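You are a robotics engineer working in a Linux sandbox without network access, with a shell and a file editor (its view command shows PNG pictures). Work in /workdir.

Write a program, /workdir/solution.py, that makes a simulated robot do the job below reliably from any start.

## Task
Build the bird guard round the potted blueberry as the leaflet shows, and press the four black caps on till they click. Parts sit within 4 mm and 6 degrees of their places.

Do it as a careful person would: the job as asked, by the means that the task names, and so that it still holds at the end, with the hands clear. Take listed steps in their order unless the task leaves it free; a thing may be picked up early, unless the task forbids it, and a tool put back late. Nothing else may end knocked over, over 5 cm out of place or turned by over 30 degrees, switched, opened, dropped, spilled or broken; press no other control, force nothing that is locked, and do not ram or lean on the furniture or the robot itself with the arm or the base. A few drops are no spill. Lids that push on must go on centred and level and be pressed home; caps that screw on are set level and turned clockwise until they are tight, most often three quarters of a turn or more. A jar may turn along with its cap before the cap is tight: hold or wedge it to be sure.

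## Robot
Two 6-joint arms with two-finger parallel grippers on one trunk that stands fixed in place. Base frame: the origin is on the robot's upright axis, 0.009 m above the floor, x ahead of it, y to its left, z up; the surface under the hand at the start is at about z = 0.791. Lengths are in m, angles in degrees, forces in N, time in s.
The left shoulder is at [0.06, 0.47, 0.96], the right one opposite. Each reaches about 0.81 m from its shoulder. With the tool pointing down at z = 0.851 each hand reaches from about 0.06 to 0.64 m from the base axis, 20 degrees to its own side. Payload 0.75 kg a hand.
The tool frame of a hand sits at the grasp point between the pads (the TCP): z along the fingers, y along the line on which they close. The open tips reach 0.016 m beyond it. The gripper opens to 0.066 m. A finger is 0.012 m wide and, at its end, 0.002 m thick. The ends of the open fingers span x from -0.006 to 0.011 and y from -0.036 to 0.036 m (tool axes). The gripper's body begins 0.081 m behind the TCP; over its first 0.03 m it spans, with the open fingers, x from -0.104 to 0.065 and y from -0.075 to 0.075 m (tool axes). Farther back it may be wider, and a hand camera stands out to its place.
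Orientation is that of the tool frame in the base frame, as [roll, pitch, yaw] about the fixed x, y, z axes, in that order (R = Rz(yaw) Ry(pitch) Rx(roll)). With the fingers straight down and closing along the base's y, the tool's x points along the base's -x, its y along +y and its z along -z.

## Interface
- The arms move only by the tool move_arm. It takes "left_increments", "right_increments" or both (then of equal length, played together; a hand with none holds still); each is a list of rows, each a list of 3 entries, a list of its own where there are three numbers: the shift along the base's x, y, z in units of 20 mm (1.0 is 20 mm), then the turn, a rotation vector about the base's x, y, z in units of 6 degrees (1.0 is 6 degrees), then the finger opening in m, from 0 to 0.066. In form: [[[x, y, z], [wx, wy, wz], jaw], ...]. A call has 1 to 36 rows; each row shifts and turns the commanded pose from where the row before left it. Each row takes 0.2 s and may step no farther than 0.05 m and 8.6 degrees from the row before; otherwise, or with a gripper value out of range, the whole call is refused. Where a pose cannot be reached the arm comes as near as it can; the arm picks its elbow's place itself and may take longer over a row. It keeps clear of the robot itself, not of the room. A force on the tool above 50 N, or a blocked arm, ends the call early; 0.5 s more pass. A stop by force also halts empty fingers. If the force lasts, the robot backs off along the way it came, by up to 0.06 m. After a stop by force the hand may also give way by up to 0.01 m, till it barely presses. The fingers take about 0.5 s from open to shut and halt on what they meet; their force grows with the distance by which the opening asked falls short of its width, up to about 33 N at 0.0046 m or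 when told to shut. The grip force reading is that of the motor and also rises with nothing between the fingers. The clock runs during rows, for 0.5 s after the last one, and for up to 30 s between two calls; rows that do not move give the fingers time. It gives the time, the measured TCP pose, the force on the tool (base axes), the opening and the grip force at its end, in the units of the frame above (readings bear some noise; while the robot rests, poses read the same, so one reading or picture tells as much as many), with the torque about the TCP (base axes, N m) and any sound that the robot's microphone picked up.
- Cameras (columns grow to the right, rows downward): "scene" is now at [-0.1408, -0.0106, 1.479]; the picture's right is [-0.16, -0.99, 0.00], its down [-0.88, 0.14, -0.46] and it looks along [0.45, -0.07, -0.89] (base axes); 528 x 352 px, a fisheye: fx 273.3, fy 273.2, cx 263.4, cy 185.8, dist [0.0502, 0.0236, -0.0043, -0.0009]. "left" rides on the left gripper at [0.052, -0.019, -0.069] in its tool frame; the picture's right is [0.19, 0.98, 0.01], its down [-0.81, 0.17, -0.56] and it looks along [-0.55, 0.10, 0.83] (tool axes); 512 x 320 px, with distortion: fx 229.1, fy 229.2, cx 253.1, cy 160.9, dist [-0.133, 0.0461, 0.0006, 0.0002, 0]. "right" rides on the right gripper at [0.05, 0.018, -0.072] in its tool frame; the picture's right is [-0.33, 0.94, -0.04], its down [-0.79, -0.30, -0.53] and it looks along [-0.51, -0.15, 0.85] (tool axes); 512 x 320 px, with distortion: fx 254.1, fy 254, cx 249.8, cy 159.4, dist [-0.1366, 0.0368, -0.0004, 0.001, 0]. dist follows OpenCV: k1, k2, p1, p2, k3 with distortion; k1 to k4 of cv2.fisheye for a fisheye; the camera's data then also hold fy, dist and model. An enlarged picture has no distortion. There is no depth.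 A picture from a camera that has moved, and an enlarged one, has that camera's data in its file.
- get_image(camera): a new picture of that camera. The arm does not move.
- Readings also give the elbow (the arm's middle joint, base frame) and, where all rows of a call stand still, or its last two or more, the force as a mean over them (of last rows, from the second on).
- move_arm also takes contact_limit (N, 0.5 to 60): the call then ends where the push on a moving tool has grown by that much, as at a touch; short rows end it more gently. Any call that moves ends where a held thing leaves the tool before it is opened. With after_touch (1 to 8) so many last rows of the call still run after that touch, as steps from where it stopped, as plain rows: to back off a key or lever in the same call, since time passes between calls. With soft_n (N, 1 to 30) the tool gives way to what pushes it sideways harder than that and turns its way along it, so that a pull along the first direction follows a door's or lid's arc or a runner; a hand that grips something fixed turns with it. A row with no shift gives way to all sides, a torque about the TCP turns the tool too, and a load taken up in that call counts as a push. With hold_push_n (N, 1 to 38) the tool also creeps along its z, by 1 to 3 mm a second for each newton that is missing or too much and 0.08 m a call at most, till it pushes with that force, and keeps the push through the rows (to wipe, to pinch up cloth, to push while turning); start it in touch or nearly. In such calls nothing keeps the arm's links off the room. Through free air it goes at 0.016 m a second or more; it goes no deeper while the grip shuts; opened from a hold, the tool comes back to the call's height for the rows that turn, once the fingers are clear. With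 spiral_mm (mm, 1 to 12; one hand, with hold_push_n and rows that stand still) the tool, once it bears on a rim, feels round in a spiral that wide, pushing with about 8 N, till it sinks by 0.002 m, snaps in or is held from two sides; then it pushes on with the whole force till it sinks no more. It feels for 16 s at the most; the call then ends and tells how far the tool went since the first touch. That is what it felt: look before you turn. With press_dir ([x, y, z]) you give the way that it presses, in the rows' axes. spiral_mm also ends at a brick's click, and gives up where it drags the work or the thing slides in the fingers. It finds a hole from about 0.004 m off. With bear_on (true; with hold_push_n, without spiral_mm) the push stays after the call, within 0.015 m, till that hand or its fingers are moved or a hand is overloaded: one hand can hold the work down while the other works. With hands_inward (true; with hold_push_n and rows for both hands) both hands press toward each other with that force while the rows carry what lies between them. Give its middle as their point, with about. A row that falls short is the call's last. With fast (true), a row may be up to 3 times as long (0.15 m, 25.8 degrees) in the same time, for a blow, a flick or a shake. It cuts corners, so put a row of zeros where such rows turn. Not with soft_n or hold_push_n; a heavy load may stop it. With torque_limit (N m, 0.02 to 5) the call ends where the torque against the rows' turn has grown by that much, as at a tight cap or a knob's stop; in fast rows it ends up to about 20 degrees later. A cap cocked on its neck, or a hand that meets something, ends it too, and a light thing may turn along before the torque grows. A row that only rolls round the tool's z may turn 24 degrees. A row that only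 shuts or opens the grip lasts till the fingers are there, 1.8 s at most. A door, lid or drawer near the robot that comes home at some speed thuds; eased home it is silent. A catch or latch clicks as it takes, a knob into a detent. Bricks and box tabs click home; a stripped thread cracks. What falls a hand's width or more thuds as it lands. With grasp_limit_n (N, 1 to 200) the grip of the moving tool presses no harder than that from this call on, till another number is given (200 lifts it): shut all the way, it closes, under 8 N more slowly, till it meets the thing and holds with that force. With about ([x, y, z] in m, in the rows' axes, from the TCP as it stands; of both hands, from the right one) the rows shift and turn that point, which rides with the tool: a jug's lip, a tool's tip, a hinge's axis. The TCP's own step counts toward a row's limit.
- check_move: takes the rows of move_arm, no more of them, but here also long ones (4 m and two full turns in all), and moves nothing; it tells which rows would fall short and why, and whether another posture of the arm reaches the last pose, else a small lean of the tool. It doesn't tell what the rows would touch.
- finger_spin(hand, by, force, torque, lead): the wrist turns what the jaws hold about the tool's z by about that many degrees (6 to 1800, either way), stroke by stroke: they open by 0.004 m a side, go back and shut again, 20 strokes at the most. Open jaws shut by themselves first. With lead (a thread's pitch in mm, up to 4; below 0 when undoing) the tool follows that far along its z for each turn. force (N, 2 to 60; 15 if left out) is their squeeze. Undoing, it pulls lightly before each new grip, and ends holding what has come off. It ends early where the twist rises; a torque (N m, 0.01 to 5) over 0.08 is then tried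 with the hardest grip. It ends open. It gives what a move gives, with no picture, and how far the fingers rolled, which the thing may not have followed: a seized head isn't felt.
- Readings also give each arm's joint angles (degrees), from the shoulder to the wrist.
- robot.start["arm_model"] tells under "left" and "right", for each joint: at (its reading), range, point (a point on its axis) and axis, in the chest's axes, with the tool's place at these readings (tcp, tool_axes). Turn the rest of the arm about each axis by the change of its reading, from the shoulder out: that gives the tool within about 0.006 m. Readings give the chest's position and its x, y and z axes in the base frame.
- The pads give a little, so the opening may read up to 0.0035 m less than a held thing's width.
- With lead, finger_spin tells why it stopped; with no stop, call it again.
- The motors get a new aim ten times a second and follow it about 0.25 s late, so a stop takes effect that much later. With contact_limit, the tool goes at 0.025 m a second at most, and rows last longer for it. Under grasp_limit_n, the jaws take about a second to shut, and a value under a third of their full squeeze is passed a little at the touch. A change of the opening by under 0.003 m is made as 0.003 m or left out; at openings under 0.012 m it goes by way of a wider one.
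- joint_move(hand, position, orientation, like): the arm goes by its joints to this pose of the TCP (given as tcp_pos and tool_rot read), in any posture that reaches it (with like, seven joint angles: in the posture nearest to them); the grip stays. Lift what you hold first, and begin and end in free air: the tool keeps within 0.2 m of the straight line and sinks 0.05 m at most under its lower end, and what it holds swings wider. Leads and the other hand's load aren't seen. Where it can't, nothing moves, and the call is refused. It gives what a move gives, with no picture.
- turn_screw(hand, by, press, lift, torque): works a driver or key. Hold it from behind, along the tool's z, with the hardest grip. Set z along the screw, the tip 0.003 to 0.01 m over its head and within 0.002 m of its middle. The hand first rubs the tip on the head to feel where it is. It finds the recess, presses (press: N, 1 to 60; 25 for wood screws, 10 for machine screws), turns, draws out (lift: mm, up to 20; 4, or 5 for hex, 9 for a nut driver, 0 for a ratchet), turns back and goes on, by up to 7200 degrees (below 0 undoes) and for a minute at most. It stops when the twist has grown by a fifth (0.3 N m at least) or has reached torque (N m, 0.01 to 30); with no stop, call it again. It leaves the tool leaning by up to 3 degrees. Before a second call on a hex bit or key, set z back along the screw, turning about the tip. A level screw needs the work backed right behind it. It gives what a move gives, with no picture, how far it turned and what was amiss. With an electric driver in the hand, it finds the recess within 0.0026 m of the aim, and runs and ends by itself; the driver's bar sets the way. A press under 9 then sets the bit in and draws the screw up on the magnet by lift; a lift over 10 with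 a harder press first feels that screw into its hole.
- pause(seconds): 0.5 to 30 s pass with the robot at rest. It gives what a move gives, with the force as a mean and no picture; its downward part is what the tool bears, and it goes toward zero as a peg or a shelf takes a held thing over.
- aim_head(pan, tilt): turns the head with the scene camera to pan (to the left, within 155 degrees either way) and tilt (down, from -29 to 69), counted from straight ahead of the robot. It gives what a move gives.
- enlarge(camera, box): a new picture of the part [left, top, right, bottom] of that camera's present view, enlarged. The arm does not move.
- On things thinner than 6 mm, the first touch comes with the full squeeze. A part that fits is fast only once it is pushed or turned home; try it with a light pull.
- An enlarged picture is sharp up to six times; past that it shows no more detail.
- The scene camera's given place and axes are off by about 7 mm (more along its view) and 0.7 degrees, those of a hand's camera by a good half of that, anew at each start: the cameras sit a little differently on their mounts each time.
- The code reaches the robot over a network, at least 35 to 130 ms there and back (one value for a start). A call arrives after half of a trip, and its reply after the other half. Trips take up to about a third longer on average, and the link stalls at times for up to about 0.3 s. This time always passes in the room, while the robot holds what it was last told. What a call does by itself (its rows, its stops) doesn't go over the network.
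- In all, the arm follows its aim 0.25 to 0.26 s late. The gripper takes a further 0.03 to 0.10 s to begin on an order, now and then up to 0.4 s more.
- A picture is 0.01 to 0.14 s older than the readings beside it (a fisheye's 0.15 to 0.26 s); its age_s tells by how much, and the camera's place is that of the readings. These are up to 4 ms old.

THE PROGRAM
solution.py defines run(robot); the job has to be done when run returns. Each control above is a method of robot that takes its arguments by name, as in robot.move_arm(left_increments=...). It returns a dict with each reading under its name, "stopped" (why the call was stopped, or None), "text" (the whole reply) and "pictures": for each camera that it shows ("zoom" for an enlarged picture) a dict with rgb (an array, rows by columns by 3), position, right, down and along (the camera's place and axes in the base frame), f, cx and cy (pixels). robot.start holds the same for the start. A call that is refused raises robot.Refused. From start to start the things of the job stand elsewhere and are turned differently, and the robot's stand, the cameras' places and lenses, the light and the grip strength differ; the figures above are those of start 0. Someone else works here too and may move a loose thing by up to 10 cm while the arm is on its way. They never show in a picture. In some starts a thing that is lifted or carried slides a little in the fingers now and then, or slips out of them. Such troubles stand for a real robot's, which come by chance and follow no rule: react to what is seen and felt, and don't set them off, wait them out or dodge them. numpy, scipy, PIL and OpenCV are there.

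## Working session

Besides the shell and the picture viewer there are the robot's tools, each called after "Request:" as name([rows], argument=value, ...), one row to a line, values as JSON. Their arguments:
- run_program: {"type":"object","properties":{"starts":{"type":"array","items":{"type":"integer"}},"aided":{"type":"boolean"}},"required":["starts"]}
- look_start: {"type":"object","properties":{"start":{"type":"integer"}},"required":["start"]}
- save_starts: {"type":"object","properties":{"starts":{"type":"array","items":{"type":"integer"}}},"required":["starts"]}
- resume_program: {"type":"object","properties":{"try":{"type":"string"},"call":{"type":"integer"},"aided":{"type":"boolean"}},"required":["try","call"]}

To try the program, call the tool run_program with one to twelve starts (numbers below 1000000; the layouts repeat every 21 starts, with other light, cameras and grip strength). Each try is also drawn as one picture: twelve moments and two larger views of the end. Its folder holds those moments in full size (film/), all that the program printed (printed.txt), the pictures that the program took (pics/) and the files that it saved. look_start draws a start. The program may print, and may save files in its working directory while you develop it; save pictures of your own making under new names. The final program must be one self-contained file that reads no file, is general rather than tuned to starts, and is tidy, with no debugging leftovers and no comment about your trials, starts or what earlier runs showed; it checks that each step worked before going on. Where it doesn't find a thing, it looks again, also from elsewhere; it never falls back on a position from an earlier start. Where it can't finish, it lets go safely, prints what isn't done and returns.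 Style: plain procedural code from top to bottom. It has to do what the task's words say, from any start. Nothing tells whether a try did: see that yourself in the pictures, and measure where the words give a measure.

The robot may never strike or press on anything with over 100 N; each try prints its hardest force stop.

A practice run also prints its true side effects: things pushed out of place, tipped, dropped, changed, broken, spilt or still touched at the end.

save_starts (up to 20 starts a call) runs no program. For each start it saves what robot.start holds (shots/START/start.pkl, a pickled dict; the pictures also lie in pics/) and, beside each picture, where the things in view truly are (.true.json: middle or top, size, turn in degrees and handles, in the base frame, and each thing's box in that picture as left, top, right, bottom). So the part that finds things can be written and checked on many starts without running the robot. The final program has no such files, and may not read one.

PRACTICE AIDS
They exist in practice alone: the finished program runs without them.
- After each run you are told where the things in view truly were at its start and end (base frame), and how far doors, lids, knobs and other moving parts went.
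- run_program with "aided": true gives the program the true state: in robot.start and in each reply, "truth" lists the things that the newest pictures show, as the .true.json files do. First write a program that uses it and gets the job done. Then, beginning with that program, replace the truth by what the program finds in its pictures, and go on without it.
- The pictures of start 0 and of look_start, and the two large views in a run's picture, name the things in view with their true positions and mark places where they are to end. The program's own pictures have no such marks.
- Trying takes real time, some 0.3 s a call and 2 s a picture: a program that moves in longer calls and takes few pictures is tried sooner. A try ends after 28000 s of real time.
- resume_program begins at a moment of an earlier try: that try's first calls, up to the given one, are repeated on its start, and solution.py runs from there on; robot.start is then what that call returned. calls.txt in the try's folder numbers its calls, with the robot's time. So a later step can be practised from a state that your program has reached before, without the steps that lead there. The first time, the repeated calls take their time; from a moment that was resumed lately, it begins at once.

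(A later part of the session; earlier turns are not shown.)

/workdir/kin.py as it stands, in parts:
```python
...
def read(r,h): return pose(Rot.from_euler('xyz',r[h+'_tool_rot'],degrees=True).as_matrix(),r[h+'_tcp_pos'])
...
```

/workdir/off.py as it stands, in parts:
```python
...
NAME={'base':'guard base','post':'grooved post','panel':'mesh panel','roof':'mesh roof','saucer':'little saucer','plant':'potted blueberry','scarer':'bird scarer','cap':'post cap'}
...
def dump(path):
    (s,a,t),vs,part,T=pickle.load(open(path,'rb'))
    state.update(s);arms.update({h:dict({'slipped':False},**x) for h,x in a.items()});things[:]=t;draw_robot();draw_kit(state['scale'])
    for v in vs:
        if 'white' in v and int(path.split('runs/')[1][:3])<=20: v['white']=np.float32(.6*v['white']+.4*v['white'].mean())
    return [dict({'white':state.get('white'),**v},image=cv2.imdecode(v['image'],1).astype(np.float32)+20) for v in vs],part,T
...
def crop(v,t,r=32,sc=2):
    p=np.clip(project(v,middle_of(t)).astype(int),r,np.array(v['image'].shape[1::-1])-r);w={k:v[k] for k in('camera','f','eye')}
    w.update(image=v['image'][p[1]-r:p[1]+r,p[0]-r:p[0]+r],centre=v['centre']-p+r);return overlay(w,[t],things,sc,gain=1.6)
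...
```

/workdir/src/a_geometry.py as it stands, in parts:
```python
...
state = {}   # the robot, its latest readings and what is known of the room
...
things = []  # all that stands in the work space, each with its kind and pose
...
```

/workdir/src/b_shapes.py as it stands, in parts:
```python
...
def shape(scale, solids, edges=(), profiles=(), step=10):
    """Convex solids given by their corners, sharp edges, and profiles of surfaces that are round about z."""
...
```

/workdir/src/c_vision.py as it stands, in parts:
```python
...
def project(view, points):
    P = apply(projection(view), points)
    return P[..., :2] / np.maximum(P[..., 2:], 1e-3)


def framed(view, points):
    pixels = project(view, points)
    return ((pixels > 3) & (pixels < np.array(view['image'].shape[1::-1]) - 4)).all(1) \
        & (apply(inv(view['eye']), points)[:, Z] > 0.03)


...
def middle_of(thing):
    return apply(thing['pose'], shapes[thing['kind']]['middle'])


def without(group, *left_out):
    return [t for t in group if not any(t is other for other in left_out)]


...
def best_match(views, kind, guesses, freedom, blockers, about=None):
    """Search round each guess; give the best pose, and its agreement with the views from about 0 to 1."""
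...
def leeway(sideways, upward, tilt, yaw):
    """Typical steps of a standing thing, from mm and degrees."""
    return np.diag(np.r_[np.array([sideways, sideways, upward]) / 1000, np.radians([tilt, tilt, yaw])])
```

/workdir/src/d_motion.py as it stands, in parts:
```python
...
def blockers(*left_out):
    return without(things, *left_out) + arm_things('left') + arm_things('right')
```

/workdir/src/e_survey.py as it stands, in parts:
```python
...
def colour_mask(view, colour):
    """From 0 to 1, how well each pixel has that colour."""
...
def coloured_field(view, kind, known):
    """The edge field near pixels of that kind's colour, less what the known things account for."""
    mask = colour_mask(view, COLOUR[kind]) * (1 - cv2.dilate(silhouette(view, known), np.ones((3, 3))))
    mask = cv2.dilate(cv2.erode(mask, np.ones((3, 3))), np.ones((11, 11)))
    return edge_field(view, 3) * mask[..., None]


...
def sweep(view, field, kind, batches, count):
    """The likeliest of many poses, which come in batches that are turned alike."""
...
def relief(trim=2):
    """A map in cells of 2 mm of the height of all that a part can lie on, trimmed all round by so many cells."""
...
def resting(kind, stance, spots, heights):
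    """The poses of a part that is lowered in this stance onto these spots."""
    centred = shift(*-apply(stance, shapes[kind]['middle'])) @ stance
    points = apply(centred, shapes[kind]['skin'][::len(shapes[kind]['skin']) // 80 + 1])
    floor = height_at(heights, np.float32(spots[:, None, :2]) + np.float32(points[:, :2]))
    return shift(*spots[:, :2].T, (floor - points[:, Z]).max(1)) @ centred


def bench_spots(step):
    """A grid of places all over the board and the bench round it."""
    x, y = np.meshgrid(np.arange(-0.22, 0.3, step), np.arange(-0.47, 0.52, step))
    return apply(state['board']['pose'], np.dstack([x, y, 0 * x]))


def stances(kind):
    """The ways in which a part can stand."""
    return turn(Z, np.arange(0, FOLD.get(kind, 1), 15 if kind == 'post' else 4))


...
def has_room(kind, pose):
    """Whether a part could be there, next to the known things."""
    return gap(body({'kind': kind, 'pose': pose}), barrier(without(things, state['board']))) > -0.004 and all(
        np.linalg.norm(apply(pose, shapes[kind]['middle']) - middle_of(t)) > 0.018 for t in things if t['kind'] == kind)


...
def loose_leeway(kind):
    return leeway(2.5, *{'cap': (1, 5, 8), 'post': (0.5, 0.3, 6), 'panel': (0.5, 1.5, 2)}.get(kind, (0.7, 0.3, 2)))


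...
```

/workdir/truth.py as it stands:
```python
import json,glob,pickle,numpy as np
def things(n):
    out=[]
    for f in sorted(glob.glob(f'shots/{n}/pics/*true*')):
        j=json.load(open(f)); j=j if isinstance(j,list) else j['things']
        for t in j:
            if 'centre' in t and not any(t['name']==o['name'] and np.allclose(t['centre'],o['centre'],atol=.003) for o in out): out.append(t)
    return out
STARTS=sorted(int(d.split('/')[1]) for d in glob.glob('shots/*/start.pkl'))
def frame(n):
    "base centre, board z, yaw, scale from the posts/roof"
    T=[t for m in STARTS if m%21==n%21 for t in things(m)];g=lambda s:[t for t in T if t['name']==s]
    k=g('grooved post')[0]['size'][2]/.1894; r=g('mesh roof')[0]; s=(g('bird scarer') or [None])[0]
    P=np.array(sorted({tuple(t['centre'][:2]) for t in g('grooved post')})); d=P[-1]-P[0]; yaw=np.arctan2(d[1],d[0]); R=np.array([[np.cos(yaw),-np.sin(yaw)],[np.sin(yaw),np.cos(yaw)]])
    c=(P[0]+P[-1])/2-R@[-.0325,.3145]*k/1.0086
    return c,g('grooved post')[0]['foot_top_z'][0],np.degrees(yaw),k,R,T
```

```bash
cd /workdir && cat src/g_skills.py src/h_main.py
```

```text
# ---------------------------------------------------------------- measuring on the way

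# How a part may sit in its seat: mm sideways and upward, degrees of tilt and yaw.
PLAY = {'saucer': (3, 2, 3, 0), 'plant': (2, 2, 2, 0), 'post': (0.5, 6, 0.4, 1), 'panel': (0.5, 10, 0.3, 0.3),
        'roof': (1.5, 3, 1.5, 1), 'scarer': (1, 4, 3, 0)}


def likest(kind, pose, wanted):
    """Of the poses that the part's symmetry makes the same, the one nearest to that wanted."""
    M = inv(pose) @ wanted
    angle, fold = heading([M[X, X] + M[Y, Y], M[Y, X] - M[X, Y]]), FOLD.get(kind, 0.01)
    return pose @ turn(Z, fold * round(angle / fold))


def slippage(hand):
    """Typical steps of the part between the fingers."""
    rock = 0.008 if arms[hand]['held']['kind'] in ('post', 'panel') else 0.02
    return np.diag([0.003, 0.001, 0.003, rock, 0.07, rock]) @ np.kron(np.eye(2), tool_pose(hand)[:3, :3].T)


def hold(hand, part):
    arms[hand].update(held=part, grip=inv(part['pose']) @ tool_pose(hand))


def squared(part, tool):
    """The part's pose, with the faces of a post or panel laid flat between the pads."""
    if part['kind'] not in ('post', 'panel'):
        return part['pose']
    M = inv(tool) @ part['pose']
    normal = M[:3, np.abs(M[Y, :2]).argmax()]
    M = nudge(np.eye(4), [0, 0, 0, *np.cross(normal, [0, normal[Y], 0])]) @ M
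    return tool @ shift(y=-M[Y, 3]) @ M


def match_held(hand, views):
    """The best match for a held part; if that is poor, it may have turned far in the fingers."""
    part, tool = arms[hand]['held'], tool_pose(hand)
    kind, hiding, guess = part['kind'], blockers(part), squared(part, tool)
    guesses = guess @ turn(Z, span(16, 8) if kind == 'scarer' else [0])
    pose, score = best_match(views, kind, guesses, slippage(hand), hiding, tool[:3, 3])
    if score < SURE[kind] + 0.1:
        swing, skew = grid(span(45, 15), span(30, 30) if kind == 'cap' else [0])
        guesses = tool @ turn(Z, skew) @ turn(Y, swing) @ inv(tool) @ guess
        freedom = slippage(hand) * np.c_[[2, 2, 2, 4, 2, 4]]
        turned, better = best_match(views, kind, guesses, freedom, hiding, tool[:3, 3])
        if better > score + 0.06:
            return turned, better
    return pose, score


def match_loose(part, views):
    """The best match for a part that is left to itself; a cap may have rolled, and another part may be cocked."""
    kind, hiding, guesses = part['kind'], blockers(part), [part['pose']]
    if kind == 'cap':
        guesses += [cap_near(view, middle_of(part), 0.021, hiding)[0] for view in views]
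    elif kind == 'panel':
        guesses += [*part['pose'] @ shift(z=mm(PANEL_TOP)) @ turn(Y, [-5, 5]) @ shift(z=-mm(PANEL_TOP))]
    pose, score = best_match(views, kind, guesses, loose_leeway(kind), hiding)
    if kind not in ('base', 'cap'):
        cocked, better = best_match(views, kind, guesses, leeway(4, 4, 3, 3), hiding)
        if better > score + 0.06:
            return cocked, better
    return pose, score


def match(part, views, freedom=None):
    """Bring a part's pose up to date, whether it is held, loose, or left with just that freedom."""
    kind, hand = part['kind'], holder(part)
    if hand:
        pose, score = match_held(hand, views)
    elif freedom is None:
        pose, score = match_loose(part, views)
    else:
        pose, score = best_match(views, kind, [part['pose']], freedom, blockers(part))
    part['lost'] = score < SURE[kind] - 0.05
    if part['lost']:
        raise Setback(f'the {kind} is not seen where it should be')
    part['pose'] = likest(kind, pose, part['pose'])
    if hand:
        hold(hand, part)


def bearer(kind, seat):
    """The part of the guard on which a part sits."""
    under = [t for t in guard() if t['kind'] == {'cap': 'post', 'scarer': 'roof'}.get(kind, 'base')]
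    return min(under, key=lambda t: np.linalg.norm((t['pose'] - things[0]['pose'] @ seat)[:2, 3]))


def place(kind, seat):
    """Where a seat is now."""
    pose, under = things[0]['pose'] @ seat, bearer(kind, seat)
    if under is not things[0]:
        pose[:2, 3] = apply(under['pose'], [0, 0, pose[Z, 3] - under['pose'][Z, 3]])[:2]
    return pose


def on_board(pose):
    return shift(z=state['board height'] - pose[Z, 3]) @ upright(pose)


def follow_guard(views, *along):
    """Follow the guard if it has been pushed a little; say whether its base was seen well."""
    base = things[0]
    pose, score = best_match(views, 'base', [base['pose']], leeway(0.7, 0, 0, 0.3), blockers(base))
    pushed, better = best_match(views, 'base', [base['pose']], leeway(5, 0, 0, 1.5), blockers(base))
    if better > score + 0.12:
        pose, score = pushed, better
    if score > SURE['base']:
        move_group([*guard(), *along], pose)
    return score > SURE['base']


def measure(part, seat):
    """Measure a part and the guard in the same pictures; give the step from the part to its seat."""
    kind, hand, under = part['kind'], holder(part), bearer(part['kind'], seat)
    mouth = apply(place(kind, seat), mm(block((-25, 25), (-25, 25), (DEPTH[kind] - 35, DEPTH[kind]))))
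    views, whole = look(np.vstack([body(part), mouth])), look(body(things[0]), ['scene'])
    follow_guard(whole, *[part] * (not hand))
    own = [part], slippage(hand) if hand else leeway(*PLAY[kind])
    match(part, views, own[1])
    fit(views + whole, [(guard(), leeway(1, 0.1, 0, 0.3)), own], blockers(), (6, 4, 3, 2))
    if under is not things[0]:
        top = {'kind': 'pin' if kind == 'cap' else 'roof', 'pose': under['pose']}
        hiding = blockers(under) + [top]
        top['pose'], score = best_match(views, top['kind'], [top['pose']], leeway(1.5, 0, 0, 0), hiding[:-1])
        if score > 0.35:
            fit(views, [([top], leeway(1, 0, 0, 0)), own], hiding)
            under['pose'] = top['pose']
    if hand:
        hold(hand, part)
    return between(part['pose'], likest(kind, place(kind, seat), part['pose']))


def sits(part, seat):
    """Check whether a part that was left at this seat is home in it, and if so count it to the guard."""
    kind = part['kind']
    if kind == 'cap':
        part['fitted'] = part.get('clicked')
    else:
        miss = measure(part, seat)
        part['fitted'] = np.linalg.norm(miss[:3]) < 0.0035 and np.linalg.norm(miss[3:]) < np.radians(4.5)
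    if part['fitted'] and kind in ('post', 'panel'):
        part['pose'] = place(kind, seat)
    return part['fitted']


def watch(hand, part):
    """Put the idle hand's camera where it sees the part's lower end, from another side than the head does."""
    target, standing = part['pose'][:3, 3], without(things, part) + arm_things(OTHER[hand])
    obstacles = barrier(surroundings() + arm_things(OTHER[hand]))
    marks = apply(part['pose'], shapes[part['kind']]['edges'][::3, :3])
    weights = np.exp((target[Z] - marks[:, Z]) / 0.08)
    head_ray = unit(target - camera_pose('scene')[:3, 3])

    def merit(q):
        eye = forward(hand, q) @ arms[hand]['mount']
        seen = ~hidden(eye[:3, 3], marks, standing + arm_things(hand, q, OPEN))
        shown = len(lens_pixels(hand, eye, marks)) / len(marks) * len(lens_pixels(hand, eye, [target - [0, 0, 0.04]]))
        ray = target - eye[:3, 3]
        return shown * weights[seen].sum() / weights.sum() * np.linalg.norm(np.cross(unit(ray), head_ray)) \
            - np.linalg.norm(ray) - 0.15 * (q is not arms[hand]['q'])

    aim = (target + middle_of(part)) / 2
    choice = viewpoints(hand, aim, heading(target - shoulder(hand)) + span(60, 15), (40, 52, 64, 76), (0.24, 0.3, 0.38))
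    for q in sorted([arms[hand]['q'], *choice], key=merit, reverse=True):
        if gap(cloud(arm_things(hand, q, OPEN)), obstacles, 0.05) > 0.035:
            if q is not arms[hand]['q']:
                travel(hand, q, OPEN)
            return


def search(kind):
    """Look for a part with the hands' cameras, first where the head's view is blocked."""
    whole, spots = overview(), bench_spots(0.02).reshape(-1, 3) + [0, 0, 0.005]
    obstacles = barrier(surroundings())
    spots = spots[[gap(spot[None], obstacles) > 0 for spot in spots]]
    open_to_head = framed(whole, spots) & ~hidden(whole['eye'][:3, 3], spots, blockers())
    doubt = np.where(open_to_head, 1, 6)
    near = np.linalg.norm(spots[:, None] - spots, axis=2) < 0.11
    while doubt.sum() > 0.1 * len(spots) and not loose(kind):
        best = (near @ doubt).argmax()
        patch, hand = {'kind': 'roof', 'pose': shift(*spots[best])}, 'left' if spots[best, Y] > 0 else 'right'
        doubt[near[best]] = 0
        with suppress(Setback):
            watch(hand, patch)
        for view in look(body(patch), [hand], 0.04):
            shared = spots[open_to_head & framed(view, spots) & ~hidden(view['eye'][:3, 3], spots, blockers())]
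            if len(shared):
                ratios = np.divide(*[colours_at(v, project(v, shared)[None]) for v in (view, whole)])
                view['white'] = whole['white'] * np.median(ratios, axis=(0, 1))
                find_parts(view, kind)


# ---------------------------------------------------------------- handling

SQUEEZE = {'saucer': 14, 'plant': 8, 'scarer': 5}  # in N; all else takes the hardest grip


def gripped(hand):
    width = mm(WIDTH[arms[hand]['held']['kind']])
    return not arms[hand]['slipped'] and 0.4 * width < arms[hand]['width'] < 1.3 * width + 0.003


def take(hand, part, grip):
    """Close on a part, unless a second look shows that it lies otherwise."""
    kind, planned = part['kind'], part['pose']
    travel(hand, inverse(hand, drawn_back(kind, planned @ grip)), jaw_gap(kind, grip))
    match(part, look(body(part), margin=0.025))
    change = between(planned, part['pose'])
    if not holder(part) and (np.linalg.norm(change[:3]) > 0.008 or np.linalg.norm(change[3:]) > 0.2):
        return False
    tool = part['pose'] @ grip
    glide(hand, nudge(tool, 0.7 * between(tool, drawn_back(kind, tool))))
    glide(hand, tool)
    settle(hand, tool, 0.001)
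    set_jaw(hand, 0, grasp_limit_n=SQUEEZE.get(kind, 200))
    hold(hand, part)
    if not gripped(hand):
        let_go(hand)
        raise Setback(f'the {hand} hand missed the {kind}')
    return True


def let_go(hand):
    kind = arms[hand]['held']['kind']
    arms[hand]['held'] = None
    set_jaw(hand, jaw_gap(kind, arms[hand]['grip']))
    glide(hand, drawn_back(kind, tool_pose(hand)))


def lift(hand, height):
    feel(hand, shift(z=height) @ forward(hand, arms[hand]['aim']), step=0.005)


def move_base():
    """Slide the base a little if the arms then reach round it better. Say whether that is settled."""
    base, goal = things[0], best_stand()
    grip, costs = grips('base')
    grip, costs = (twins('base', np.eye(4))[:, None] @ grip).reshape(-1, 4, 4), np.tile(costs, 4)
    stops = [(base['pose'][None], 0, 0), (goal[None], 0, 0)]
    cost, g, hand = min((*cheapest(hand, base, (grip, costs), stops)[:2], hand) for hand in SIDE)
    if base.get('slid') or cost == np.inf or np.allclose(goal, base['pose']):
        return True
    if not take(hand, base, grip[g]):
        return False
    base['slid'] = True
    feel(hand, shift(z=0.001) @ goal @ arms[hand]['grip'], step=0.005)
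    let_go(hand)
    base['pose'] = on_board(base['pose'])
    if not follow_guard(look(body(base), margin=0.03)):
        raise Setback('the base is not where it was slid')
    return True


def hand_over(hand, meeting, grip):
    part = arms[hand]['held']
    travel(hand, inverse(hand, meeting @ arms[hand]['grip']))
    part['pose'] = part['pose'] @ turn(Z, 180)
    hold(hand, part)
    take(OTHER[hand], part, grip)
    let_go(hand)


def put_down(hand, pose):
    """Set the held part down in this pose; if it has turned in the fingers, as it hangs."""
    arm, part = arms[hand], arms[hand]['held']
    travel(hand, inverse(hand, shift(z=0.02) @ pose @ arm['grip']))
    with suppress(Setback):
        watch(OTHER[hand], part)
        match(part, look(body(part)))
    if np.linalg.norm(between(part['pose'], pose)[3:]) > 0.1:
        pose = shift(z=body(dict(part, pose=pose))[:, Z].min() - body(part)[:, Z].min()) @ part['pose']
    glide(hand, shift(z=0.001) @ pose @ arm['grip'], step=0.004)
    let_go(hand)


def lay_aside(hand):
    """Set the held part down on the board, whichever way up it is."""
    part = arms[hand]['held']
    hanging = turn(Z, np.arange(0, 360, 15)) @ part['pose']
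    poses = np.concatenate([resting(part['kind'], stance, free_spots(part), relief()) for stance in hanging])
    cost, _, poses = cheapest(hand, part, (arms[hand]['grip'][None], np.zeros(1)), [(poses, 0.03, 0)])
    if cost < np.inf:
        put_down(hand, poses[0])


def line_up(hand, seat, offset):
    """Bring the held part to this offset from its seat, as the cameras see them."""
    arm, part, planned = arms[hand], arms[hand]['held'], arms[hand]['grip']
    for _ in range(3):
        measure(part, seat)
        if np.linalg.norm(between(planned, arm['grip'])[3:]) > 0.2:
            raise Setback(f"the {part['kind']} has turned in the fingers")
        goal = place(part['kind'], seat) @ offset
        miss = between(part['pose'], goal)
        near = np.linalg.norm(miss[:2]) + 0.06 * np.linalg.norm(miss[3:]) < 0.005
        tool = shift(z=0 if near else 0.005) @ goal @ arm['grip']
        glide(hand, tool, step=0.005)
        settle(hand, tool, 0.0007, inv(arm['grip'])[:3, 3])
        if near:
            return


def way_in(hand, kind, seat):
    """The offsets from its seat through which a part is led in.

    Into a tight socket or holder it dips one corner of its foot, slides to the wall, and stands up there."""
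    mouth = depth(kind, seat)
    if kind != 'post' and mouth != mm(HOLDER_TOP):
        above, inside = {'saucer': (-14, -25), 'plant': (-4, -22.5), 'panel': (4, -34)}.get(kind, (4, -9))
        return shift(z=mouth + mm([above, inside]))
    toward = np.sign(apply(inv(seat), shoulder(hand))[:2])
    corner = shift(*toward * mm(POST_HALF if kind == 'post' else [WIDTH[kind] / 2, RAIL_HALF]))
    return [shift(*-toward * mm(inset), mouth + mm(height)) @ corner @ turn(Y, tilt * toward[X])
            @ turn(X, -tilt * toward[Y]) @ inv(corner)
            for inset, height, tilt in ((2, 4, 4), (2, -3, 4), (-1.5, -4, 4), (-1, -7, 0), (0, -13, 0))]


def bear_down(hand, point):
    """Push straight down at this point, harder and harder, till something clicks. Say whether it did."""
    arm, clicks = arms[hand], state['clicks']
    joints, axes = joint_axes(hand, arm['q'])
    slack, per_newton = arm['command'], -GIVE * np.cross(axes, point - joints)[:, Z]
    with suppress(Setback):
        for force in (8, 14, 20, 25, 30, 34, 38, 42, 46, 50):
            send(hand, [slack + f * per_newton for f in (force - 3, force, force)])
            if state['clicks'] > clicks or (tool_pose(hand) - forward(hand, arm['aim']))[Z, 3] < -0.012:
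                break
    send(hand, np.linspace(arm['command'], resting_command(hand), 4)[1:])
    return state['clicks'] > clicks


def press_home(hand, cap):
    """Set the corners of the half-shut fingers on a cap's dome and bear down on it."""
    tilt = np.arange(20, 80, 10)
    touches = shift(0.002, 0, mm(30)) @ pointing(tilt) @ shift(-0.011, 0, -0.016)
    cost, g, poses = cheapest(hand, cap, (touches, ((tilt - 60) / 40) ** 2), [(twins('cap', cap['pose']), 0.015, 0)])
    if cost == np.inf:
        raise Setback(f'the {hand} hand cannot get at the top of the cap')
    tool = poses[0] @ touches[g]
    travel(hand, inverse(hand, shift(z=0.015) @ tool), 0.013)
    settle(hand, shift(z=0.005) @ tool, 0.0007)
    feel(hand, tool)
    cap['clicked'] = bear_down(hand, cap['pose'][:3, 3])
    glide(hand, shift(z=0.015) @ tool)


def seat_part(hand, seat, release):
    """Carry the held part over its seat, put it in, and let go at the pose of release."""
    arm, part = arms[hand], arms[hand]['held']
    kind, release = part['kind'], inv(things[0]['pose']) @ release
    early = release[Z, 3] - seat[Z, 3]
    seat = shift(z=-early) @ release
    way = way_in(hand, kind, place(kind, seat))
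    travel(hand, inverse(hand, shift(z=0.008) @ place(kind, seat) @ way[0] @ arm['grip']))
    watch(OTHER[hand], part)
    clicks = state['clicks']
    for scope in (0, 0, 0.0008, 0.0012, 0.0012):
        aside = shift(*chance.normal(0, scope, 2))
        line_up(hand, seat, aside @ way[0])
        feel(hand, *[place(kind, seat) @ aside @ offset @ arm['grip'] for offset in way[1:]], step=0.002)
        miss = measure(part, seat)
        if np.linalg.norm(miss[:2]) < 0.007 and -miss[Z] < way[-1][Z, 3] + 0.005:
            break
        lift(hand, way[0][Z, 3] - way[-1][Z, 3] + 0.008)
    else:
        raise Setback(f'the {kind} does not go into its place')
    if -miss[Z] - early > 0.002:
        lift(hand, miss[Z] + early + 0.001 + tool_pose(hand)[Z, 3] - forward(hand, arm['aim'])[Z, 3])
    part['pose'] = likest(kind, place(kind, seat), part['pose'])
    let_go(hand)
    part['clicked'] = kind == 'cap' and state['clicks'] > clicks
    if kind == 'cap' and not part['clicked']:
        press_home(hand, part)
# ---------------------------------------------------------------- the job

def wake(robot):
    """Take the first readings and raise both arms out of the view."""
    start = robot.start
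    state.update({'robot': robot, 'lens': dict(start['pictures']), 'head error': np.eye(4), 'clicks': 0,
                  'board height': 0.81, 'in vain': [], 'searches': 0})
    for hand in SIDE:
        mount = inv(read_pose(start, hand)) @ given_pose(start['pictures'][hand])
        arms[hand] = {'shoulder': shift(*shoulder(hand)), 'offsets': np.zeros(6), 'flex': np.zeros(6),
                      'given mount': mount, 'mount': mount, 'jaw': OPEN, 'held': None, 'slipped': False}
    take_readings(start)
    draw_robot()
    draw_kit(0.00102)
    for hand, arm in arms.items():
        arm['command'] = resting_command(hand)
        drawn_in = np.r_[arm['q'][0], REST[1:5], arm['q'][5]]
        drive(hand, np.vstack([np.linspace(a, b, int(stride(hand, a, b) / 0.03) + 2)[1:]
                               for a, b in ((arm['q'], drawn_in), (drawn_in, REST))]))


def candidates(kind, seat):
    """The parts to choose from: one in a hand, else one at the seat, else any that could topple, else all."""
    if not loose(kind):
        take_stock()
    if not loose(kind):
        search(kind)
    if not loose(kind):
        state['searches'] += 1
        raise Setback(f'no loose {kind} is to be found')
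    held = [part for part in loose(kind) if holder(part)]
    there = [part for part in loose(kind) if stands_at(part, place(kind, seat))]
    return held or there or astray(kind) or loose(kind)


def carry_on(parts, seat):
    """Take one of these parts one step nearer to the seat."""
    trip = plan(parts, things[0]['pose'] @ seat)
    hand, part, kind = trip['hand'], trip['part'], trip['part']['kind']
    if not holder(part):
        part['pose'] = trip['poses'][0]
        if take(hand, part, trip['grip']):
            lift(hand, headroom(part, place(kind, seat)))
            if kind != 'cap':
                match(part, look(body(part), margin=0.025))
    elif not gripped(hand):
        raise Setback(f'the {kind} has slipped out of the {hand} hand')
    elif trip['way'] == 'hand over':
        hand_over(hand, trip['poses'][-1], trip['next grip'])
    elif trip['way'] == 'put down':
        put_down(hand, trip['poses'][-1])
    else:
        seat_part(hand, seat, trip['poses'][-1])


def advance(kind, seat):
    """Say whether a part of this kind sits in the seat; if not, bring one nearer."""
    parts = candidates(kind, seat)
    if not holder(parts[0]) and stands_at(parts[0], place(kind, seat)) and sits(parts[0], seat):
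        return True
    carry_on(parts, seat)
    return False


def inspect_panels():
    """Look from the side too, since the head cannot tell whether a panel stands in its holder or leans against it."""
    panels = sorted(loose('panel'), key=lambda part: part['pose'][X, 3])
    for hand, panel in zip(SIDE, panels[1:]):
        with suppress(Setback):
            watch(hand, panel)
    views = look(cloud(panels)) if panels else []
    for panel in panels:
        with suppress(Setback):
            match(panel, views)


def rack_panels():
    """Take a panel that could topple one step nearer to an empty holder; say whether none is left."""
    empty = [pose for pose in holder_poses('panel')
             if not any(in_holder(part, pose) and not holder(part) for part in loose('panel'))]
    if not astray('panel') and not any(map(holder, loose('panel'))):
        return True
    state['seat'] = inv(things[0]['pose']) @ empty[0]
    carry_on(candidates('panel', state['seat']), state['seat'])
    return False


def take_stock():
    """After a setback, draw both arms back and see afresh where everything is."""
    for hand, arm in arms.items():
        if arm['held'] is things[0]:
            let_go(hand)
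            things[0]['pose'] = on_board(things[0]['pose'])
        if arm['held'] and not gripped(hand):
            things[:] = without(things, arm['held'])
            with suppress(Setback):
                let_go(hand)
        with suppress(Setback):
            if arm['held']:
                glide(hand, shift(z=headroom(arm['held'], things[0]['pose'] @ state['seat'])) @ tool_pose(hand))
            else:
                rest(hand)
    view = overview()
    if not follow_guard([view]):
        pose, score = find_base(view)
        if score > SURE['base']:
            move_group(guard(), on_board(likest('base', pose, things[0]['pose'])))
            follow_guard([view])
    if not any(arm['held'] for arm in arms.values()):
        survey(view)


def persevere(step, *arguments):
    """Repeat a step till it says that it is done, and take stock after each setback."""
    for _ in range(20):
        try:
            if step(*arguments):
                return
        except Setback as trouble:
            print(f'Setback: {trouble}.')
            with suppress(Setback):
                take_stock()
    raise Setback('twenty attempts were not enough')


def leave_off():
    """Set down what the hands still hold, and draw them back."""
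    for hand, arm in arms.items():
        with suppress(Setback):
            if arm['held']:
                lay_aside(hand)
        with suppress(Setback):
            rest(hand)


def run(robot):
    fitted = 0
    try:
        wake(robot)
        face_board()
        survey(calibrate())
        inspect_panels()
        persevere(rack_panels)
        persevere(move_base)
        for kind, state['seat'] in seats():
            persevere(advance, kind, state['seat'])
            fitted += 1
        print('The bird guard is built, and all four caps have clicked.')
    except (Setback, robot.Refused) as trouble:
        print(f"Stopped, since {trouble}. Not fitted: {', '.join(kind for kind, _ in seats()[fitted:])}.")
    if things:
        leave_off()
```

```bash
cd /workdir && cat off.py && cat dev.py && sed -n 245,301p src/c_vision.py && sed -n 95,125p src/d_motion.py && sed -n 228,278p src/d_motion.py
```

```text
"offline harness"
import glob,pickle,time,sys,os
for f in sorted(glob.glob('/workdir/src/[a-z]_*.py')): exec(compile(open(f).read(),f,'exec'))
state.update({'in vain':[],'searches':0});np.set_printoptions(precision=2,suppress=True,linewidth=170)
class Replay:
    def __init__(s,L): s.L=L;s.i=0
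    def enlarge(s,camera,box):
        u=(box[0]+box[2])/2;v=(box[1]+box[3])/2
        return {'pictures':{'zoom':s.L[1+int(round((u-160)/102))+3*(v>180)]['pic']}}
def load(n):
    L=[l for l in pickle.load(open(f'runs/014_start{n}/log.pkl','rb')) if l['tag']!='move']
    state.update({'robot':Replay(L),'lens':{'scene':L[0]['pic']},'head error':np.eye(4)}); things.clear()
    T=[]
    for l in L:
        for t in l['truth']:
            if not any(t['name']==o['name'] and t['centre']==o['centre'] for o in T): T.append(t)
    return T
def tile(ims,cols):
    W=max(i.shape[1] for i in ims);rows=[]
    for r in range(0,len(ims),cols):
        row=np.zeros((max(i.shape[0] for i in ims[r:r+cols]),W*cols,3),np.uint8)
        for k,i in enumerate(ims[r:r+cols]): row[:i.shape[0],k*W:k*W+i.shape[1]]=i
        rows.append(row)
    return np.vstack(rows)
def bgr(v): return np.clip(v['image'][...,::-1]-20,0,255).astype(np.uint8)
NS=[0,2,3,7,13,16,18,33]
def overlay(v,ths,blockers=(),sc=1,im=None,gain=1.3):
    if im is None: im=cv2.resize((255*(bgr(v)/255.)**(1/gain)).astype(np.uint8),None,fx=sc,fy=sc,interpolation=cv2.INTER_CUBIC)
    for t in ths:
        if not len(shapes[t['kind']]['edges']): continue
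        p,n,i=draw_edges(v,t['pose'],outline(v,t['kind'],t['pose'],[b for b in blockers if b is not t]));p,n=p[i],n[i]
        if not len(p): continue
        o,w=nearest_edges(v,p,n,2)
        for a,oo,ww in zip(p,o,w): cv2.circle(im,tuple(np.round(((a+.5)*sc-.5)*8).astype(int).tolist()),7,(0,255,255) if ww>0 and abs(oo)<1 else (0,0,255),-1,cv2.LINE_AA,3)
    return im
NAME={'base':'guard base','post':'grooved post','panel':'mesh panel','roof':'mesh roof','saucer':'little saucer','plant':'potted blueberry','scarer':'bird scarer','cap':'post cap'}
def fake_arms(n=4):
    s=pickle.load(open(f'shots/{n}/start.pkl','rb'))
    for hand in SIDE:
        mount=inv(read_pose(s,hand))@given_pose(s['pictures'][hand])
        arms[hand]={'shoulder':shift(*shoulder(hand)),'offsets':np.zeros(6),'flex':np.zeros(6),'given mount':mount,'mount':mount,'jaw':OPEN,'held':None,'q':REST.copy(),'width':OPEN}
    draw_robot()
exec(open('truth.py').read().replace('def things','def tthings').replace(' things(m)',' tthings(m)'))
def world(n):
    "things from the truth of layout n"
    c,z,yaw,k,R,T=frame(n);draw_kit(k/1000);state['board height']=z
    B=shift(*c,z)@turn(Z,yaw);state['board']={'kind':'board','pose':B@shift(-mm(37.5))}
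    things[:]=[{'kind':'base','pose':B,'fitted':True},state['board']]
    state['room'] = [{'kind': 'stand', 'pose': np.eye(4)}, {'kind': 'bench', 'pose': state['board']['pose']}]
    for kind in HOLDERS:
        for x,y in HOLDERS[kind]: things.append({'kind':kind,'pose':state['board']['pose']@shift(mm(x),mm(y))})
    for kind in('saucer','plant','roof','cap'):
        seen=[]
        for t in T:
            if t['name']==NAME[kind] and not any(np.linalg.norm(np.subtract(t['centre'],s)[:2])<.012 for s in seen) and len(seen)<COUNT.get(kind,1):
                seen.append(t['centre']);p=np.array(t['centre']);P=shift(p[0],p[1],floor_height(p))
                things.append({'kind':kind,'pose':P@(LYING[chance.integers(24)] if kind=='cap' else turn(Z,yaw))})
def gs(T): return 't%.0f h%.0f'%(180-lean(T),heading(T[:3,2]))
def ck(run,n,c):
    (s,a,t),lens,step,args=pickle.load(open(f'runs/{run}_start{n}/ck/{c}.pkl','rb'))
    state.update(s,lens=lens);arms.update({h:dict({'slipped':False},**x) for h,x in a.items()});things[:]=t;draw_robot();draw_kit(state['scale']);return args
def dump(path):
    (s,a,t),vs,part,T=pickle.load(open(path,'rb'))
    state.update(s);arms.update({h:dict({'slipped':False},**x) for h,x in a.items()});things[:]=t;draw_robot();draw_kit(state['scale'])
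    for v in vs:
        if 'white' in v and int(path.split('runs/')[1][:3])<=20: v['white']=np.float32(.6*v['white']+.4*v['white'].mean())
    return [dict({'white':state.get('white'),**v},image=cv2.imdecode(v['image'],1).astype(np.float32)+20) for v in vs],part,T
def md(d): return np.r_[d[:3] * 1000, np.degrees(d[3:])].round(1)
def floor_height(p): return float(height_at(relief(),np.array(p)))
def crop(v,t,r=32,sc=2):
    p=np.clip(project(v,middle_of(t)).astype(int),r,np.array(v['image'].shape[1::-1])-r);w={k:v[k] for k in('camera','f','eye')}
    w.update(image=v['image'][p[1]-r:p[1]+r,p[0]-r:p[0]+r],centre=v['centre']-p+r);return overlay(w,[t],things,sc,gain=1.6)
def label(im,s): cv2.putText(im,s,(1,11),0,.38,(255,255,0),1,cv2.LINE_AA);return im
LYING=shift(z=.0125)@lying([83],15)@shift(z=-.0165)
# ================================================================ DEV ONLY
import pickle as _pk, time as _tm, traceback as _tb, os as _os
np.set_printoptions(precision=1, suppress=True, linewidth=200)
_D = {'n': 0, 't': 0, 'truth': [], 'pic': 0, 'calls': [], 'w0': _tm.time()}
_NAME = {'base':'guard base','post':'grooved post','panel':'mesh panel','roof':'mesh roof','saucer':'little saucer','plant':'potted blueberry','scarer':'bird scarer','cap':'post cap'}
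def log(*a):
    with open('log.txt', 'a') as f: print('#%d %.0fs' % (_D['n'], _D['t']), *a, file=f)
def md(d): return np.r_[d[:3] * 1000, np.degrees(d[3:])]
class _Robot:
    def __init__(s, r): s.r = r; s.start = r.start; s.Refused = r.Refused
    def __getattr__(s, name):
        def call(**k):
            rep = getattr(s.r, name)(**k); _D['n'] += 1; _D['t'] = rep.get('t', _D['t'])
            if rep.get('truth') and rep.get('pictures'):
                if _D.get('last') not in ('enlarge', 'get_image'): _D['truth'] = []
                _D['truth'] += rep['truth']
            _D['last'] = name
            if name == 'move_arm':
                _D['calls'].append((_D['n'], {h: arms[h].get('command') for h in arms}, {a: b for a, b in rep.items() if a not in ('pictures', 'truth')}))
                odd = [l for l in rep['text'].replace('. ', '\n').split('\n') if any(w in l.lower() for w in ('sound', 'click', 'thud', 'reach', 'micro', 'heard'))]
                if rep['stopped'] or odd: log('!!', rep['stopped'], odd)
            return rep
        return call
def _overlay(v, ths, blk):
    im = (255 * (np.clip(v['image'][..., ::-1] - 20, 0, 255) / 255.) ** .75).astype(np.uint8).copy()
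    for t in ths:
        p, n, i = draw_edges(v, t['pose'], outline(v, t['kind'], t['pose'], without(blk, t))); p, n = p[i], n[i]
        if not len(p): continue
        o, w = nearest_edges(v, p, n, 2)
        for a, oo, ww in zip(p, o, w): cv2.circle(im, tuple(np.round(a * 8).astype(int).tolist()), 7, (0, 255, 255) if ww > 0 and abs(oo) < 1 else (0, 0, 255), -1, cv2.LINE_AA, 3)
    return im
def _save(tag, views, ths, blk):
    if not views: return
    _os.makedirs('o', exist_ok=True)
    ims = [_overlay(v, ths, blk) for v in views]; H = max(i.shape[0] for i in ims)
    cv2.imwrite('o/%04d_%s.jpg' % (_D['n'], tag), np.hstack([np.pad(i, ((0, H - i.shape[0]), (0, 4), (0, 0))) for i in ims]), [1, 90])
def _world(): return ({k: v for k, v in state.items() if k not in ('robot', 'lens')}, arms, things)
def _dump(tag, views, part):
    _os.makedirs('o', exist_ok=True)
    vs = [dict({k: v[k] for k in ('camera', 'f', 'centre', 'eye', 'white') if k in v}, image=cv2.imencode('.jpg', np.clip(v['image'] - 19.5, 0, 255).astype(np.uint8), [1, 97])[1]) for v in views]
    _pk.dump((_world(), vs, part, _D['truth']), open('o/%04d_%s.pkl' % (_D['n'], tag), 'wb'))
def _err(part):
    c = [u for u in _D['truth'] if u['name'] == _NAME[part['kind']] and 'centre' in u]
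    if not c: return ''
    u = min(c, key=lambda u: np.linalg.norm(middle_of(part) - u['centre']))
    return 'err %s lean %.1f/%s' % (1000 * (middle_of(part) - u['centre']), lean(part['pose']), u.get('tilt'))
def ckpt(tag, *args):
    _os.makedirs('ck', exist_ok=True)
    _pk.dump((_world(), {c: dict(l, rgb=np.zeros(l['rgb'].shape[:2] + (0,))) for c, l in state['lens'].items()}, _D.get('step'), args), open('ck/%d.pkl' % _D['n'], 'wb')); log('CKPT', tag, 'wall %.0f cpu %.0f' % (_tm.time() - _D['w0'], _tm.process_time()))
def _wrap(name):
    def deco(g):
        f = globals()[name]; globals()[name] = lambda *a, **k: g(f, *a, **k)
    return deco
@_wrap('best_match')
def _(f, *a, **k):
    r = f(*a, **k); _D['score'] = r[1]; return r
@_wrap('match')
def _(f, part, views, *a):
    P = part['pose']; _D['views'] = views; _dump(part['kind'], views, part)
    try: return f(part, views, *a)
    finally:
        log('match', part['kind'], ''.join(v['camera'][0] for v in views), '%.2f' % _D['score'], md(between(P, part['pose'])), '' if _D.get('meas') else _err(part))
        _save(part['kind'], views, [part], blockers())
@_wrap('measure')
def _(f, part, seat):
    B = things[0]['pose']; _D['meas'] = 1
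    try: r = f(part, seat)
    finally: _D['meas'] = 0
    log('  to seat', md(r), 'base', md(between(B, things[0]['pose']))[[0, 1, 2, 5]], _err(part)); _save(part['kind'], _D['views'], guard() + [part], blockers()); return r
@_wrap('plan')
def _(f, *a):
    p = f(*a); log('plan', p['hand'], p['way'], '%.1f' % p['cost'], 'grip', p['grip'][:3, 3] * 1000, 't%.0f' % (180 - lean(p['grip'])), [inverse(p['hand'], P @ p['grip']).round().astype(int).tolist() for P in p['poses']]); return p
@_wrap('take')
def _(f, hand, part, grip):
    r = f(hand, part, grip); log('took', hand, part['kind'], r, 'width %.1f' % (arms[hand]['width'] * 1000), state['reply'][hand + '_gripper_force'], md(between(grip, arms[hand]['grip'])) if r else ''); return r
@_wrap('persevere')
def _(f, *a):
    _D['step'] = len(guard()) - 1; ckpt('step %d %s' % (_D['step'], a[1:2])); return f(*a)
@_wrap('sits')
def _(f, part, seat):
    n = _D['n']; r = f(part, seat)
    if _D['n'] > n and not r: log('NOT SEATED', part['kind'])
    return r
@_wrap('match_held')
def _(f, *a):
    r = f(*a); _D['score'] = r[1]; return r
@_wrap('match_loose')
def _(f, *a):
    r = f(*a); _D['score'] = r[1]; return r
@_wrap('seat_part')
def _(f, *a):
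    ckpt('seat_part', *a); return f(*a)
@_wrap('survey')
def _(f, view):
    r = f(view); log('survey', *['%s%d' % (t['kind'][:2], 100 * t.get('score', 0)) for t in things if t['kind'] != 'board' and not t.get('fitted')]); _save('survey', [view], things, things); _dump('survey', [view], None); return r
@_wrap('find_parts')
def _(f, view, kind, *a):
    if view['camera'] != 'scene': _dump('search', [view], None)
    r = f(view, kind, *a)
    if view['camera'] != 'scene': log('search', view['camera'], kind, [(1000 * middle_of(t), t['score']) for t in loose(kind)]); _save('search', [view], things, things)
    return r
@_wrap('solve_calibration')
def _(f, s):
    r = f(s); _pk.dump((s, _world()), open('cal.pkl', 'wb'))
    res = np.array([md(between(r[0], forward(h, q + reading_error(h, q)) @ arms[h]['mount'] @ shift(*(r[1] - 1) * T[:3, 3]) @ T)) for h, q, T in s])
    log('calibration n', len(s), 'k %.4f' % (r[1] * state['scale'] * 1000), 'rms*10', res.std(0) * 10, r[0][:3, 3] * 1000, *[arms[h]['offsets'] for h in SIDE]); return r
def _guarded(f, *a):
    try: return f(*a)
    except Setback as e:
        log('SETBACK', e, [fr.name for fr in _tb.extract_tb(e.__traceback__) if fr.name not in ('_', '<lambda>')][1:]); _D['bad'] = _D.get('bad', 0) + 1
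        if _D['bad'] > _D.get('patience', 8): raise RuntimeError('too many')
        raise
for _name in ('advance', 'rack_panels', 'move_base'): _wrap(_name)(_guarded)
@_wrap('bear_down')
def _(f, hand, point):
    ckpt('bear_down', hand, point); _D['press'] = tool_pose(hand), hand
    try: return f(hand, point)
    finally: _D['press'] = None
@_wrap('send')
def _(f, hand, *a, **k):
    try: return f(hand, *a, **k)
    finally:
        if _D.get('press'): log('  press', md(between(_D['press'][0], tool_pose(hand))), state['reply'][hand + '_wrist_force'], state['clicks'])
def restore(robot, path):
    (s, a, t), lens, _D['step'], args = _pk.load(open(path, 'rb'))
    state.update({'in vain': [], 'searches': 0}); state.update(s, robot=robot, lens=lens); arms.update({h: dict({'slipped': False}, **x) for h, x in a.items()}); things[:] = t; draw_robot(); draw_kit(state['scale']); _D['n'] = int(path.split('/')[-1][:-4])
    return args
def steps(first=0, last=99):
    for i, (kind, seat) in enumerate(seats()):
        if first <= i <= last:
            state['seat'] = seat; persevere(advance, kind, seat)
    leave_off(); ckpt('end')
_run = run
def run(robot):
    try: experiment(_Robot(robot))
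    except Exception as e:
        log(_tb.format_exc()); print('FAILED', repr(e))
    _pk.dump(_D['calls'], open('calls.pkl', 'wb'))
    pixels, normals, inside = draw_edges(view, thing['pose'], edges)
    points, pixels, normals = apply(thing['pose'], edges[inside, :3]), pixels[inside], normals[inside]
    M = projection(view)
    slope = (normals @ M[:2, :3] - (normals * pixels).sum(1)[:, None] * M[Z, :3]) / apply(M, points)[:, 2:]
    return points, slope, *(nearest_edges(view, pixels, normals, reach) if len(points) else ([], []))


def fit(views, groups, blockers, reaches=(3, 2, 2), expected=None):
    """Move rigid groups of things onto their edges. Each group comes with its typical steps.

    These count from where the groups are, or for the first from the pose in which it was expected."""
    play = np.repeat([0.0006, 0.003], 3)  # of a hand's camera
    sizes = [len(freedom) for _, freedom in groups] + [6 * (v['camera'] != 'scene') for v in views]
    slots = [slice(end - n, end) for n, end in zip(sizes, np.cumsum(sizes))]
    total = np.zeros(sum(sizes))
    if expected is not None:
        total[slots[0]] = between(expected, groups[0][0][0]['pose']) @ np.linalg.pinv(groups[0][1])
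    for reach in reaches:
        equations = [(np.zeros((0, len(total))), [], [])]
        for view, view_slot in zip(views, slots[len(groups):]):
            for (group, freedom), slot in zip(groups, slots):
                for thing in group[:1] + [t for t in group[1:] if t['kind'] in ('post', 'roof')]:
                    points, slope, miss, weight = edge_equations(view, thing, blockers, reach)
                    J = np.zeros((len(points), len(total)))
                    J[:, slot] = np.c_[slope, np.cross(points - group[0]['pose'][:3, 3], slope)] @ freedom.T
                    if view['camera'] != 'scene':
                        J[:, view_slot] = -np.c_[slope, np.cross(points - view['eye'][:3, 3], slope)] * play
                    equations.append((J, miss, weight))
        J, miss, weight = (np.concatenate(column) for column in zip(*equations))
        step = np.zeros(len(total))
        for width in np.geomspace(reach / 1.5, max(0.7, reach / 5), 6):
            w = 0.3 * weight / (1 + ((J @ step - miss) / width) ** 2) ** 2
            step = np.linalg.solve(J.T @ (J * w[:, None]) + np.eye(len(total)), J.T @ (w * miss) - total)
        total += step
        for (group, freedom), slot in zip(groups, slots):
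            move_group(group, nudge(group[0]['pose'], step[slot] @ freedom))
        for view, slot in zip(views, slots[len(groups):]):
            if view['camera'] != 'scene':
                view['eye'] = nudge(view['eye'], step[slot] * play)


def best_match(views, kind, guesses, freedom, blockers, about=None):
    """Search round each guess; give the best pose, and its agreement with the views from about 0 to 1."""
    results = []
    for guess in guesses:
        pivot = apply(guess, shapes[kind]['middle']) if about is None else about
        steps = freedom + np.c_[np.cross(freedom[:, 3:], guess[:3, 3] - pivot), np.zeros((len(freedom), 3))]
        for start, favour in ((home_in(views, kind, guess, freedom, blockers, pivot), 0), (guess, 0.02)):
            thing, copies = {'kind': kind, 'pose': start}, [dict(view) for view in views]
            fit(copies, [([thing], steps)], blockers, expected=guess)
            results.append((thing['pose'], rate(copies, kind, thing['pose'][None], 1, blockers)[0] + favour))
    return max(results, key=lambda result: result[1])


def leeway(sideways, upward, tilt, yaw):
    """Typical steps of a standing thing, from mm and degrees."""
    return np.diag(np.r_[np.array([sideways, sideways, upward]) / 1000, np.radians([tilt, tilt, yaw])])
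    if path[:, 2].min() < 17 or path[:, 4].min() < 6 or np.abs(np.diff([arms[hand]['q'], *path], axis=0)).max() > 60:
        raise Setback(f'the {hand} arm cannot go straight there')
    return path


def glide(hand, *poses, step=0.008):
    drive(hand, straight(hand, [tool_pose(hand), *poses], step))


def feel(hand, *poses, step=0.003):
    """Glide on from the last aim while in touch with something."""
    drive(hand, straight(hand, [forward(hand, arms[hand]['aim']), *poses], step), free=False)


def settle(hand, pose, within, point=(0, 0, 0), height=0.002):
    """Correct the tool's pose till this point of it is within that distance sideways and that height."""
    for _ in range(5):
        miss = apply(tool_pose(hand), point) - apply(pose, point)
        if np.linalg.norm(miss[:2]) < within and abs(miss[Z]) < height \
                and np.linalg.norm(between(tool_pose(hand), pose)[3:]) < 0.005 + 10 * within:
            return
        glide(hand, shift(z=miss[Z] * (abs(miss[Z]) < height)) @ pose)


def set_jaw(hand, opening, **options):
    arms[hand].update(jaw=min(opening, OPEN), slipped=False)
    send(hand, [arms[hand]['command']], **options)


# ---------------------------------------------------------------- keeping clear

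                    way[i] = tighter
            return way
    return None


def travel(hand, goal, opening=None):
    """Go to a posture by a clear way; the other arm makes room if need be."""
    arm, other = arms[hand], OTHER[hand]
    if opening is not None:
        arm['jaw'] = opening
    way = route(hand, goal)
    if way is None and goal is not REST and not arms[other]['held']:
        rest(other)
        way = route(hand, goal)
    if way is None:
        raise Setback(f'the {hand} arm finds no clear way')
    reached = np.cumsum([0] + [stride(hand, a, b) for a, b in zip(way, way[1:])])
    rows = int(reached[-1] / (0.026 if arm['held'] else 0.034)) + 3
    pace = np.minimum(np.minimum(np.arange(rows) + 1, np.arange(rows, 0, -1)), 3)
    progress = np.cumsum(pace) / pace.sum() * reached[-1]
    path = np.transpose([np.interp(progress, reached, joint) for joint in np.transpose(way)])
    drive(hand, [levelled(hand, q) for q in path])


def rest(hand):
    if np.abs(arms[hand]['q'] - REST).max() > 8:
        travel(hand, REST)


def viewpoints(hand, target, headings, tilts, distances, rolls=(0,)):
    """Postures in which the hand's camera sees the target past the fingers."""
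    mount = arms[hand]['mount']
    bearing, tilt, distance, roll = grid(headings, tilts, distances, rolls)
    sight = shift(*target) @ turn(Z, bearing) @ turn(Y, 180 - tilt) @ turn(Z, roll) @ shift(z=-distance)
    postures = inverse(hand, sight @ turn(Y, lean(mount) - 15) @ shift(*-mount[:3, 3]))
    return postures[strain(postures) < 0.5]


def look(points, cameras=('scene', 'left', 'right'), margin=0.015):
    """Enlarged views of the points from those cameras that see enough of them."""
    views = []
    for camera in cameras:
        eye = camera_pose(camera)[:3, 3]
        if np.mean(hidden(eye, points, blockers())) < 0.94 \
                and (camera == 'scene' or np.linalg.norm(points.mean(0) - eye) < 0.5):
            views.append(snap(camera, points[~hidden(eye, points, arm_things('left') + arm_things('right'))], margin))
    return [view for view in views if view]


def blockers(*left_out):
    return without(things, *left_out) + arm_things('left') + arm_things('right')
```

```bash
cd /workdir && cat > t60.py <<'EOF'
exec(open('off.py').read())
vs,_,T=dump('runs/024_start70/o/0065_survey.pkl');v=vs[0]
for t in T:
    if t['name']==NAME['plant']: print(t)
print([(t['kind'],(1000*middle_of(t)).round(),round(t.get('score',0),2)) for t in things])
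c=np.array([t['centre'] for t in T if t['name']==NAME['plant']][0])
things[:]=[t for t in things if t['kind'] in('base','board','saucer')]
spots,heights=bench_spots(0.004).reshape(-1,3),relief()
d=np.linalg.norm(spots[:,:2]-c[:2],axis=1);print('nearest spot',d.min(),framed(v,spots)[d.argmin()], project(v,spots[d.argmin()]),v['image'].shape)
P=resting('plant',np.eye(4),spots[d.argmin()][None],heights)[0];print(P[:3,3],state['board']['pose'][:3,3])
r=best_match([v],'plant',[P],leeway(8,.7,.3,2),blockers());print(r[0][:3,3],r[1],has_room('plant',r[0]))
field=coloured_field(v,'plant',without(things,state['board']))
g=sweep(v,field,'plant',(resting('plant',s,spots[framed(v,spots)],heights) for s in stances('plant')),5)
for x in g: print(x[:3,3],best_match([v],'plant',[x],loose_leeway('plant'),blockers())[1])
t={'kind':'plant','pose':r[0]}
a=crop(v,t,90,4)
p=np.clip(project(v,middle_of(t)).astype(int),90,np.array(v['image'].shape[1::-1])-90)
m=colour_mask(v,'black')[p[1]-90:p[1]+90,p[0]-90:p[0]+90]
cv2.imwrite('v/a.jpg',np.hstack([a,cv2.cvtColor(cv2.resize((m*255).astype(np.uint8),None,fx=4,fy=4),8)]))
EOF
python3 t60.py
```

```text
{'name': 'potted blueberry', 'centre': [0.288, -0.318, 0.886], 'size': [0.065, 0.068, 0.154], 'yaw': 113.0, 'tilt': 0, 'foot_top_z': [0.809, 0.963]}
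{'name': 'potted blueberry', 'centre': [0.288, -0.318, 0.886], 'size': [0.065, 0.068, 0.154], 'yaw': 113.0, 'tilt': 0, 'foot_top_z': [0.809, 0.963]}
{'name': 'potted blueberry', 'centre': [0.288, -0.318, 0.886], 'size': [0.065, 0.068, 0.154], 'yaw': 113.0, 'tilt': 0, 'foot_top_z': [0.809, 0.963]}
{'name': 'potted blueberry', 'centre': [0.288, -0.318, 0.886], 'size': [0.065, 0.068, 0.154], 'yaw': 113.0, 'tilt': 0, 'foot_top_z': [0.809, 0.963]}
{'name': 'potted blueberry', 'centre': [0.288, -0.318, 0.886], 'size': [0.065, 0.068, 0.154], 'yaw': 113.0, 'tilt': 0, 'foot_top_z': [0.809, 0.963]}
{'name': 'potted blueberry', 'centre': [0.288, -0.318, 0.886], 'size': [0.065, 0.068, 0.154], 'yaw': 113.0, 'tilt': 0, 'foot_top_z': [0.809, 0.963]}
[('base', array([480.,   5., 825.]), 0), ('board', array([442.,   7., 814.]), 0), ('saucer', array([ 333., -128.,  819.]), np.float64(0.91)), ('roof', array([ 484., -247.,  826.]), np.float64(0.77)), ('post', array([354., 332., 907.]), np.float64(0.87)), ('post', array([499., 325., 907.]), np.float64(0.77)), ('post', array([426., 328., 907.]), np.float64(0.77)), ('post', array([571., 322., 906.]), np.float64(0.71)), ('panel', array([420., 209., 882.]), np.float64(0.9)), ('panel', array([570., 202., 882.]), np.float64(0.86)), ('panel', array([470., 207., 882.]), np.float64(0.77)), ('panel', array([520., 205., 882.]), np.float64(0.79)), ('scarer', array([ 509., -121.,  847.]), np.float64(0.78)), ('cap', array([257., 146., 809.]), np.float64(0.84)), ('cap', array([274., 321., 809.]), np.float64(0.64))]
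nearest spot 0.0013615427159207965 True [1251.73  789.92] (940, 1540, 3)
[ 0.29 -0.32  0.81] [0.44 0.01 0.81]
[ 0.29 -0.32  0.81] 0.7197392144001705 True
[0.43 0.35 0.83] 0.3796806526184082
[0.54 0.38 0.8 ] 0.3170718638102214
[0.68 0.33 0.8 ] 0.3159803427419355
[0.63 0.38 0.8 ] 0.22911323793472782
[0.51 0.36 0.83] 0.27677360740867823
```

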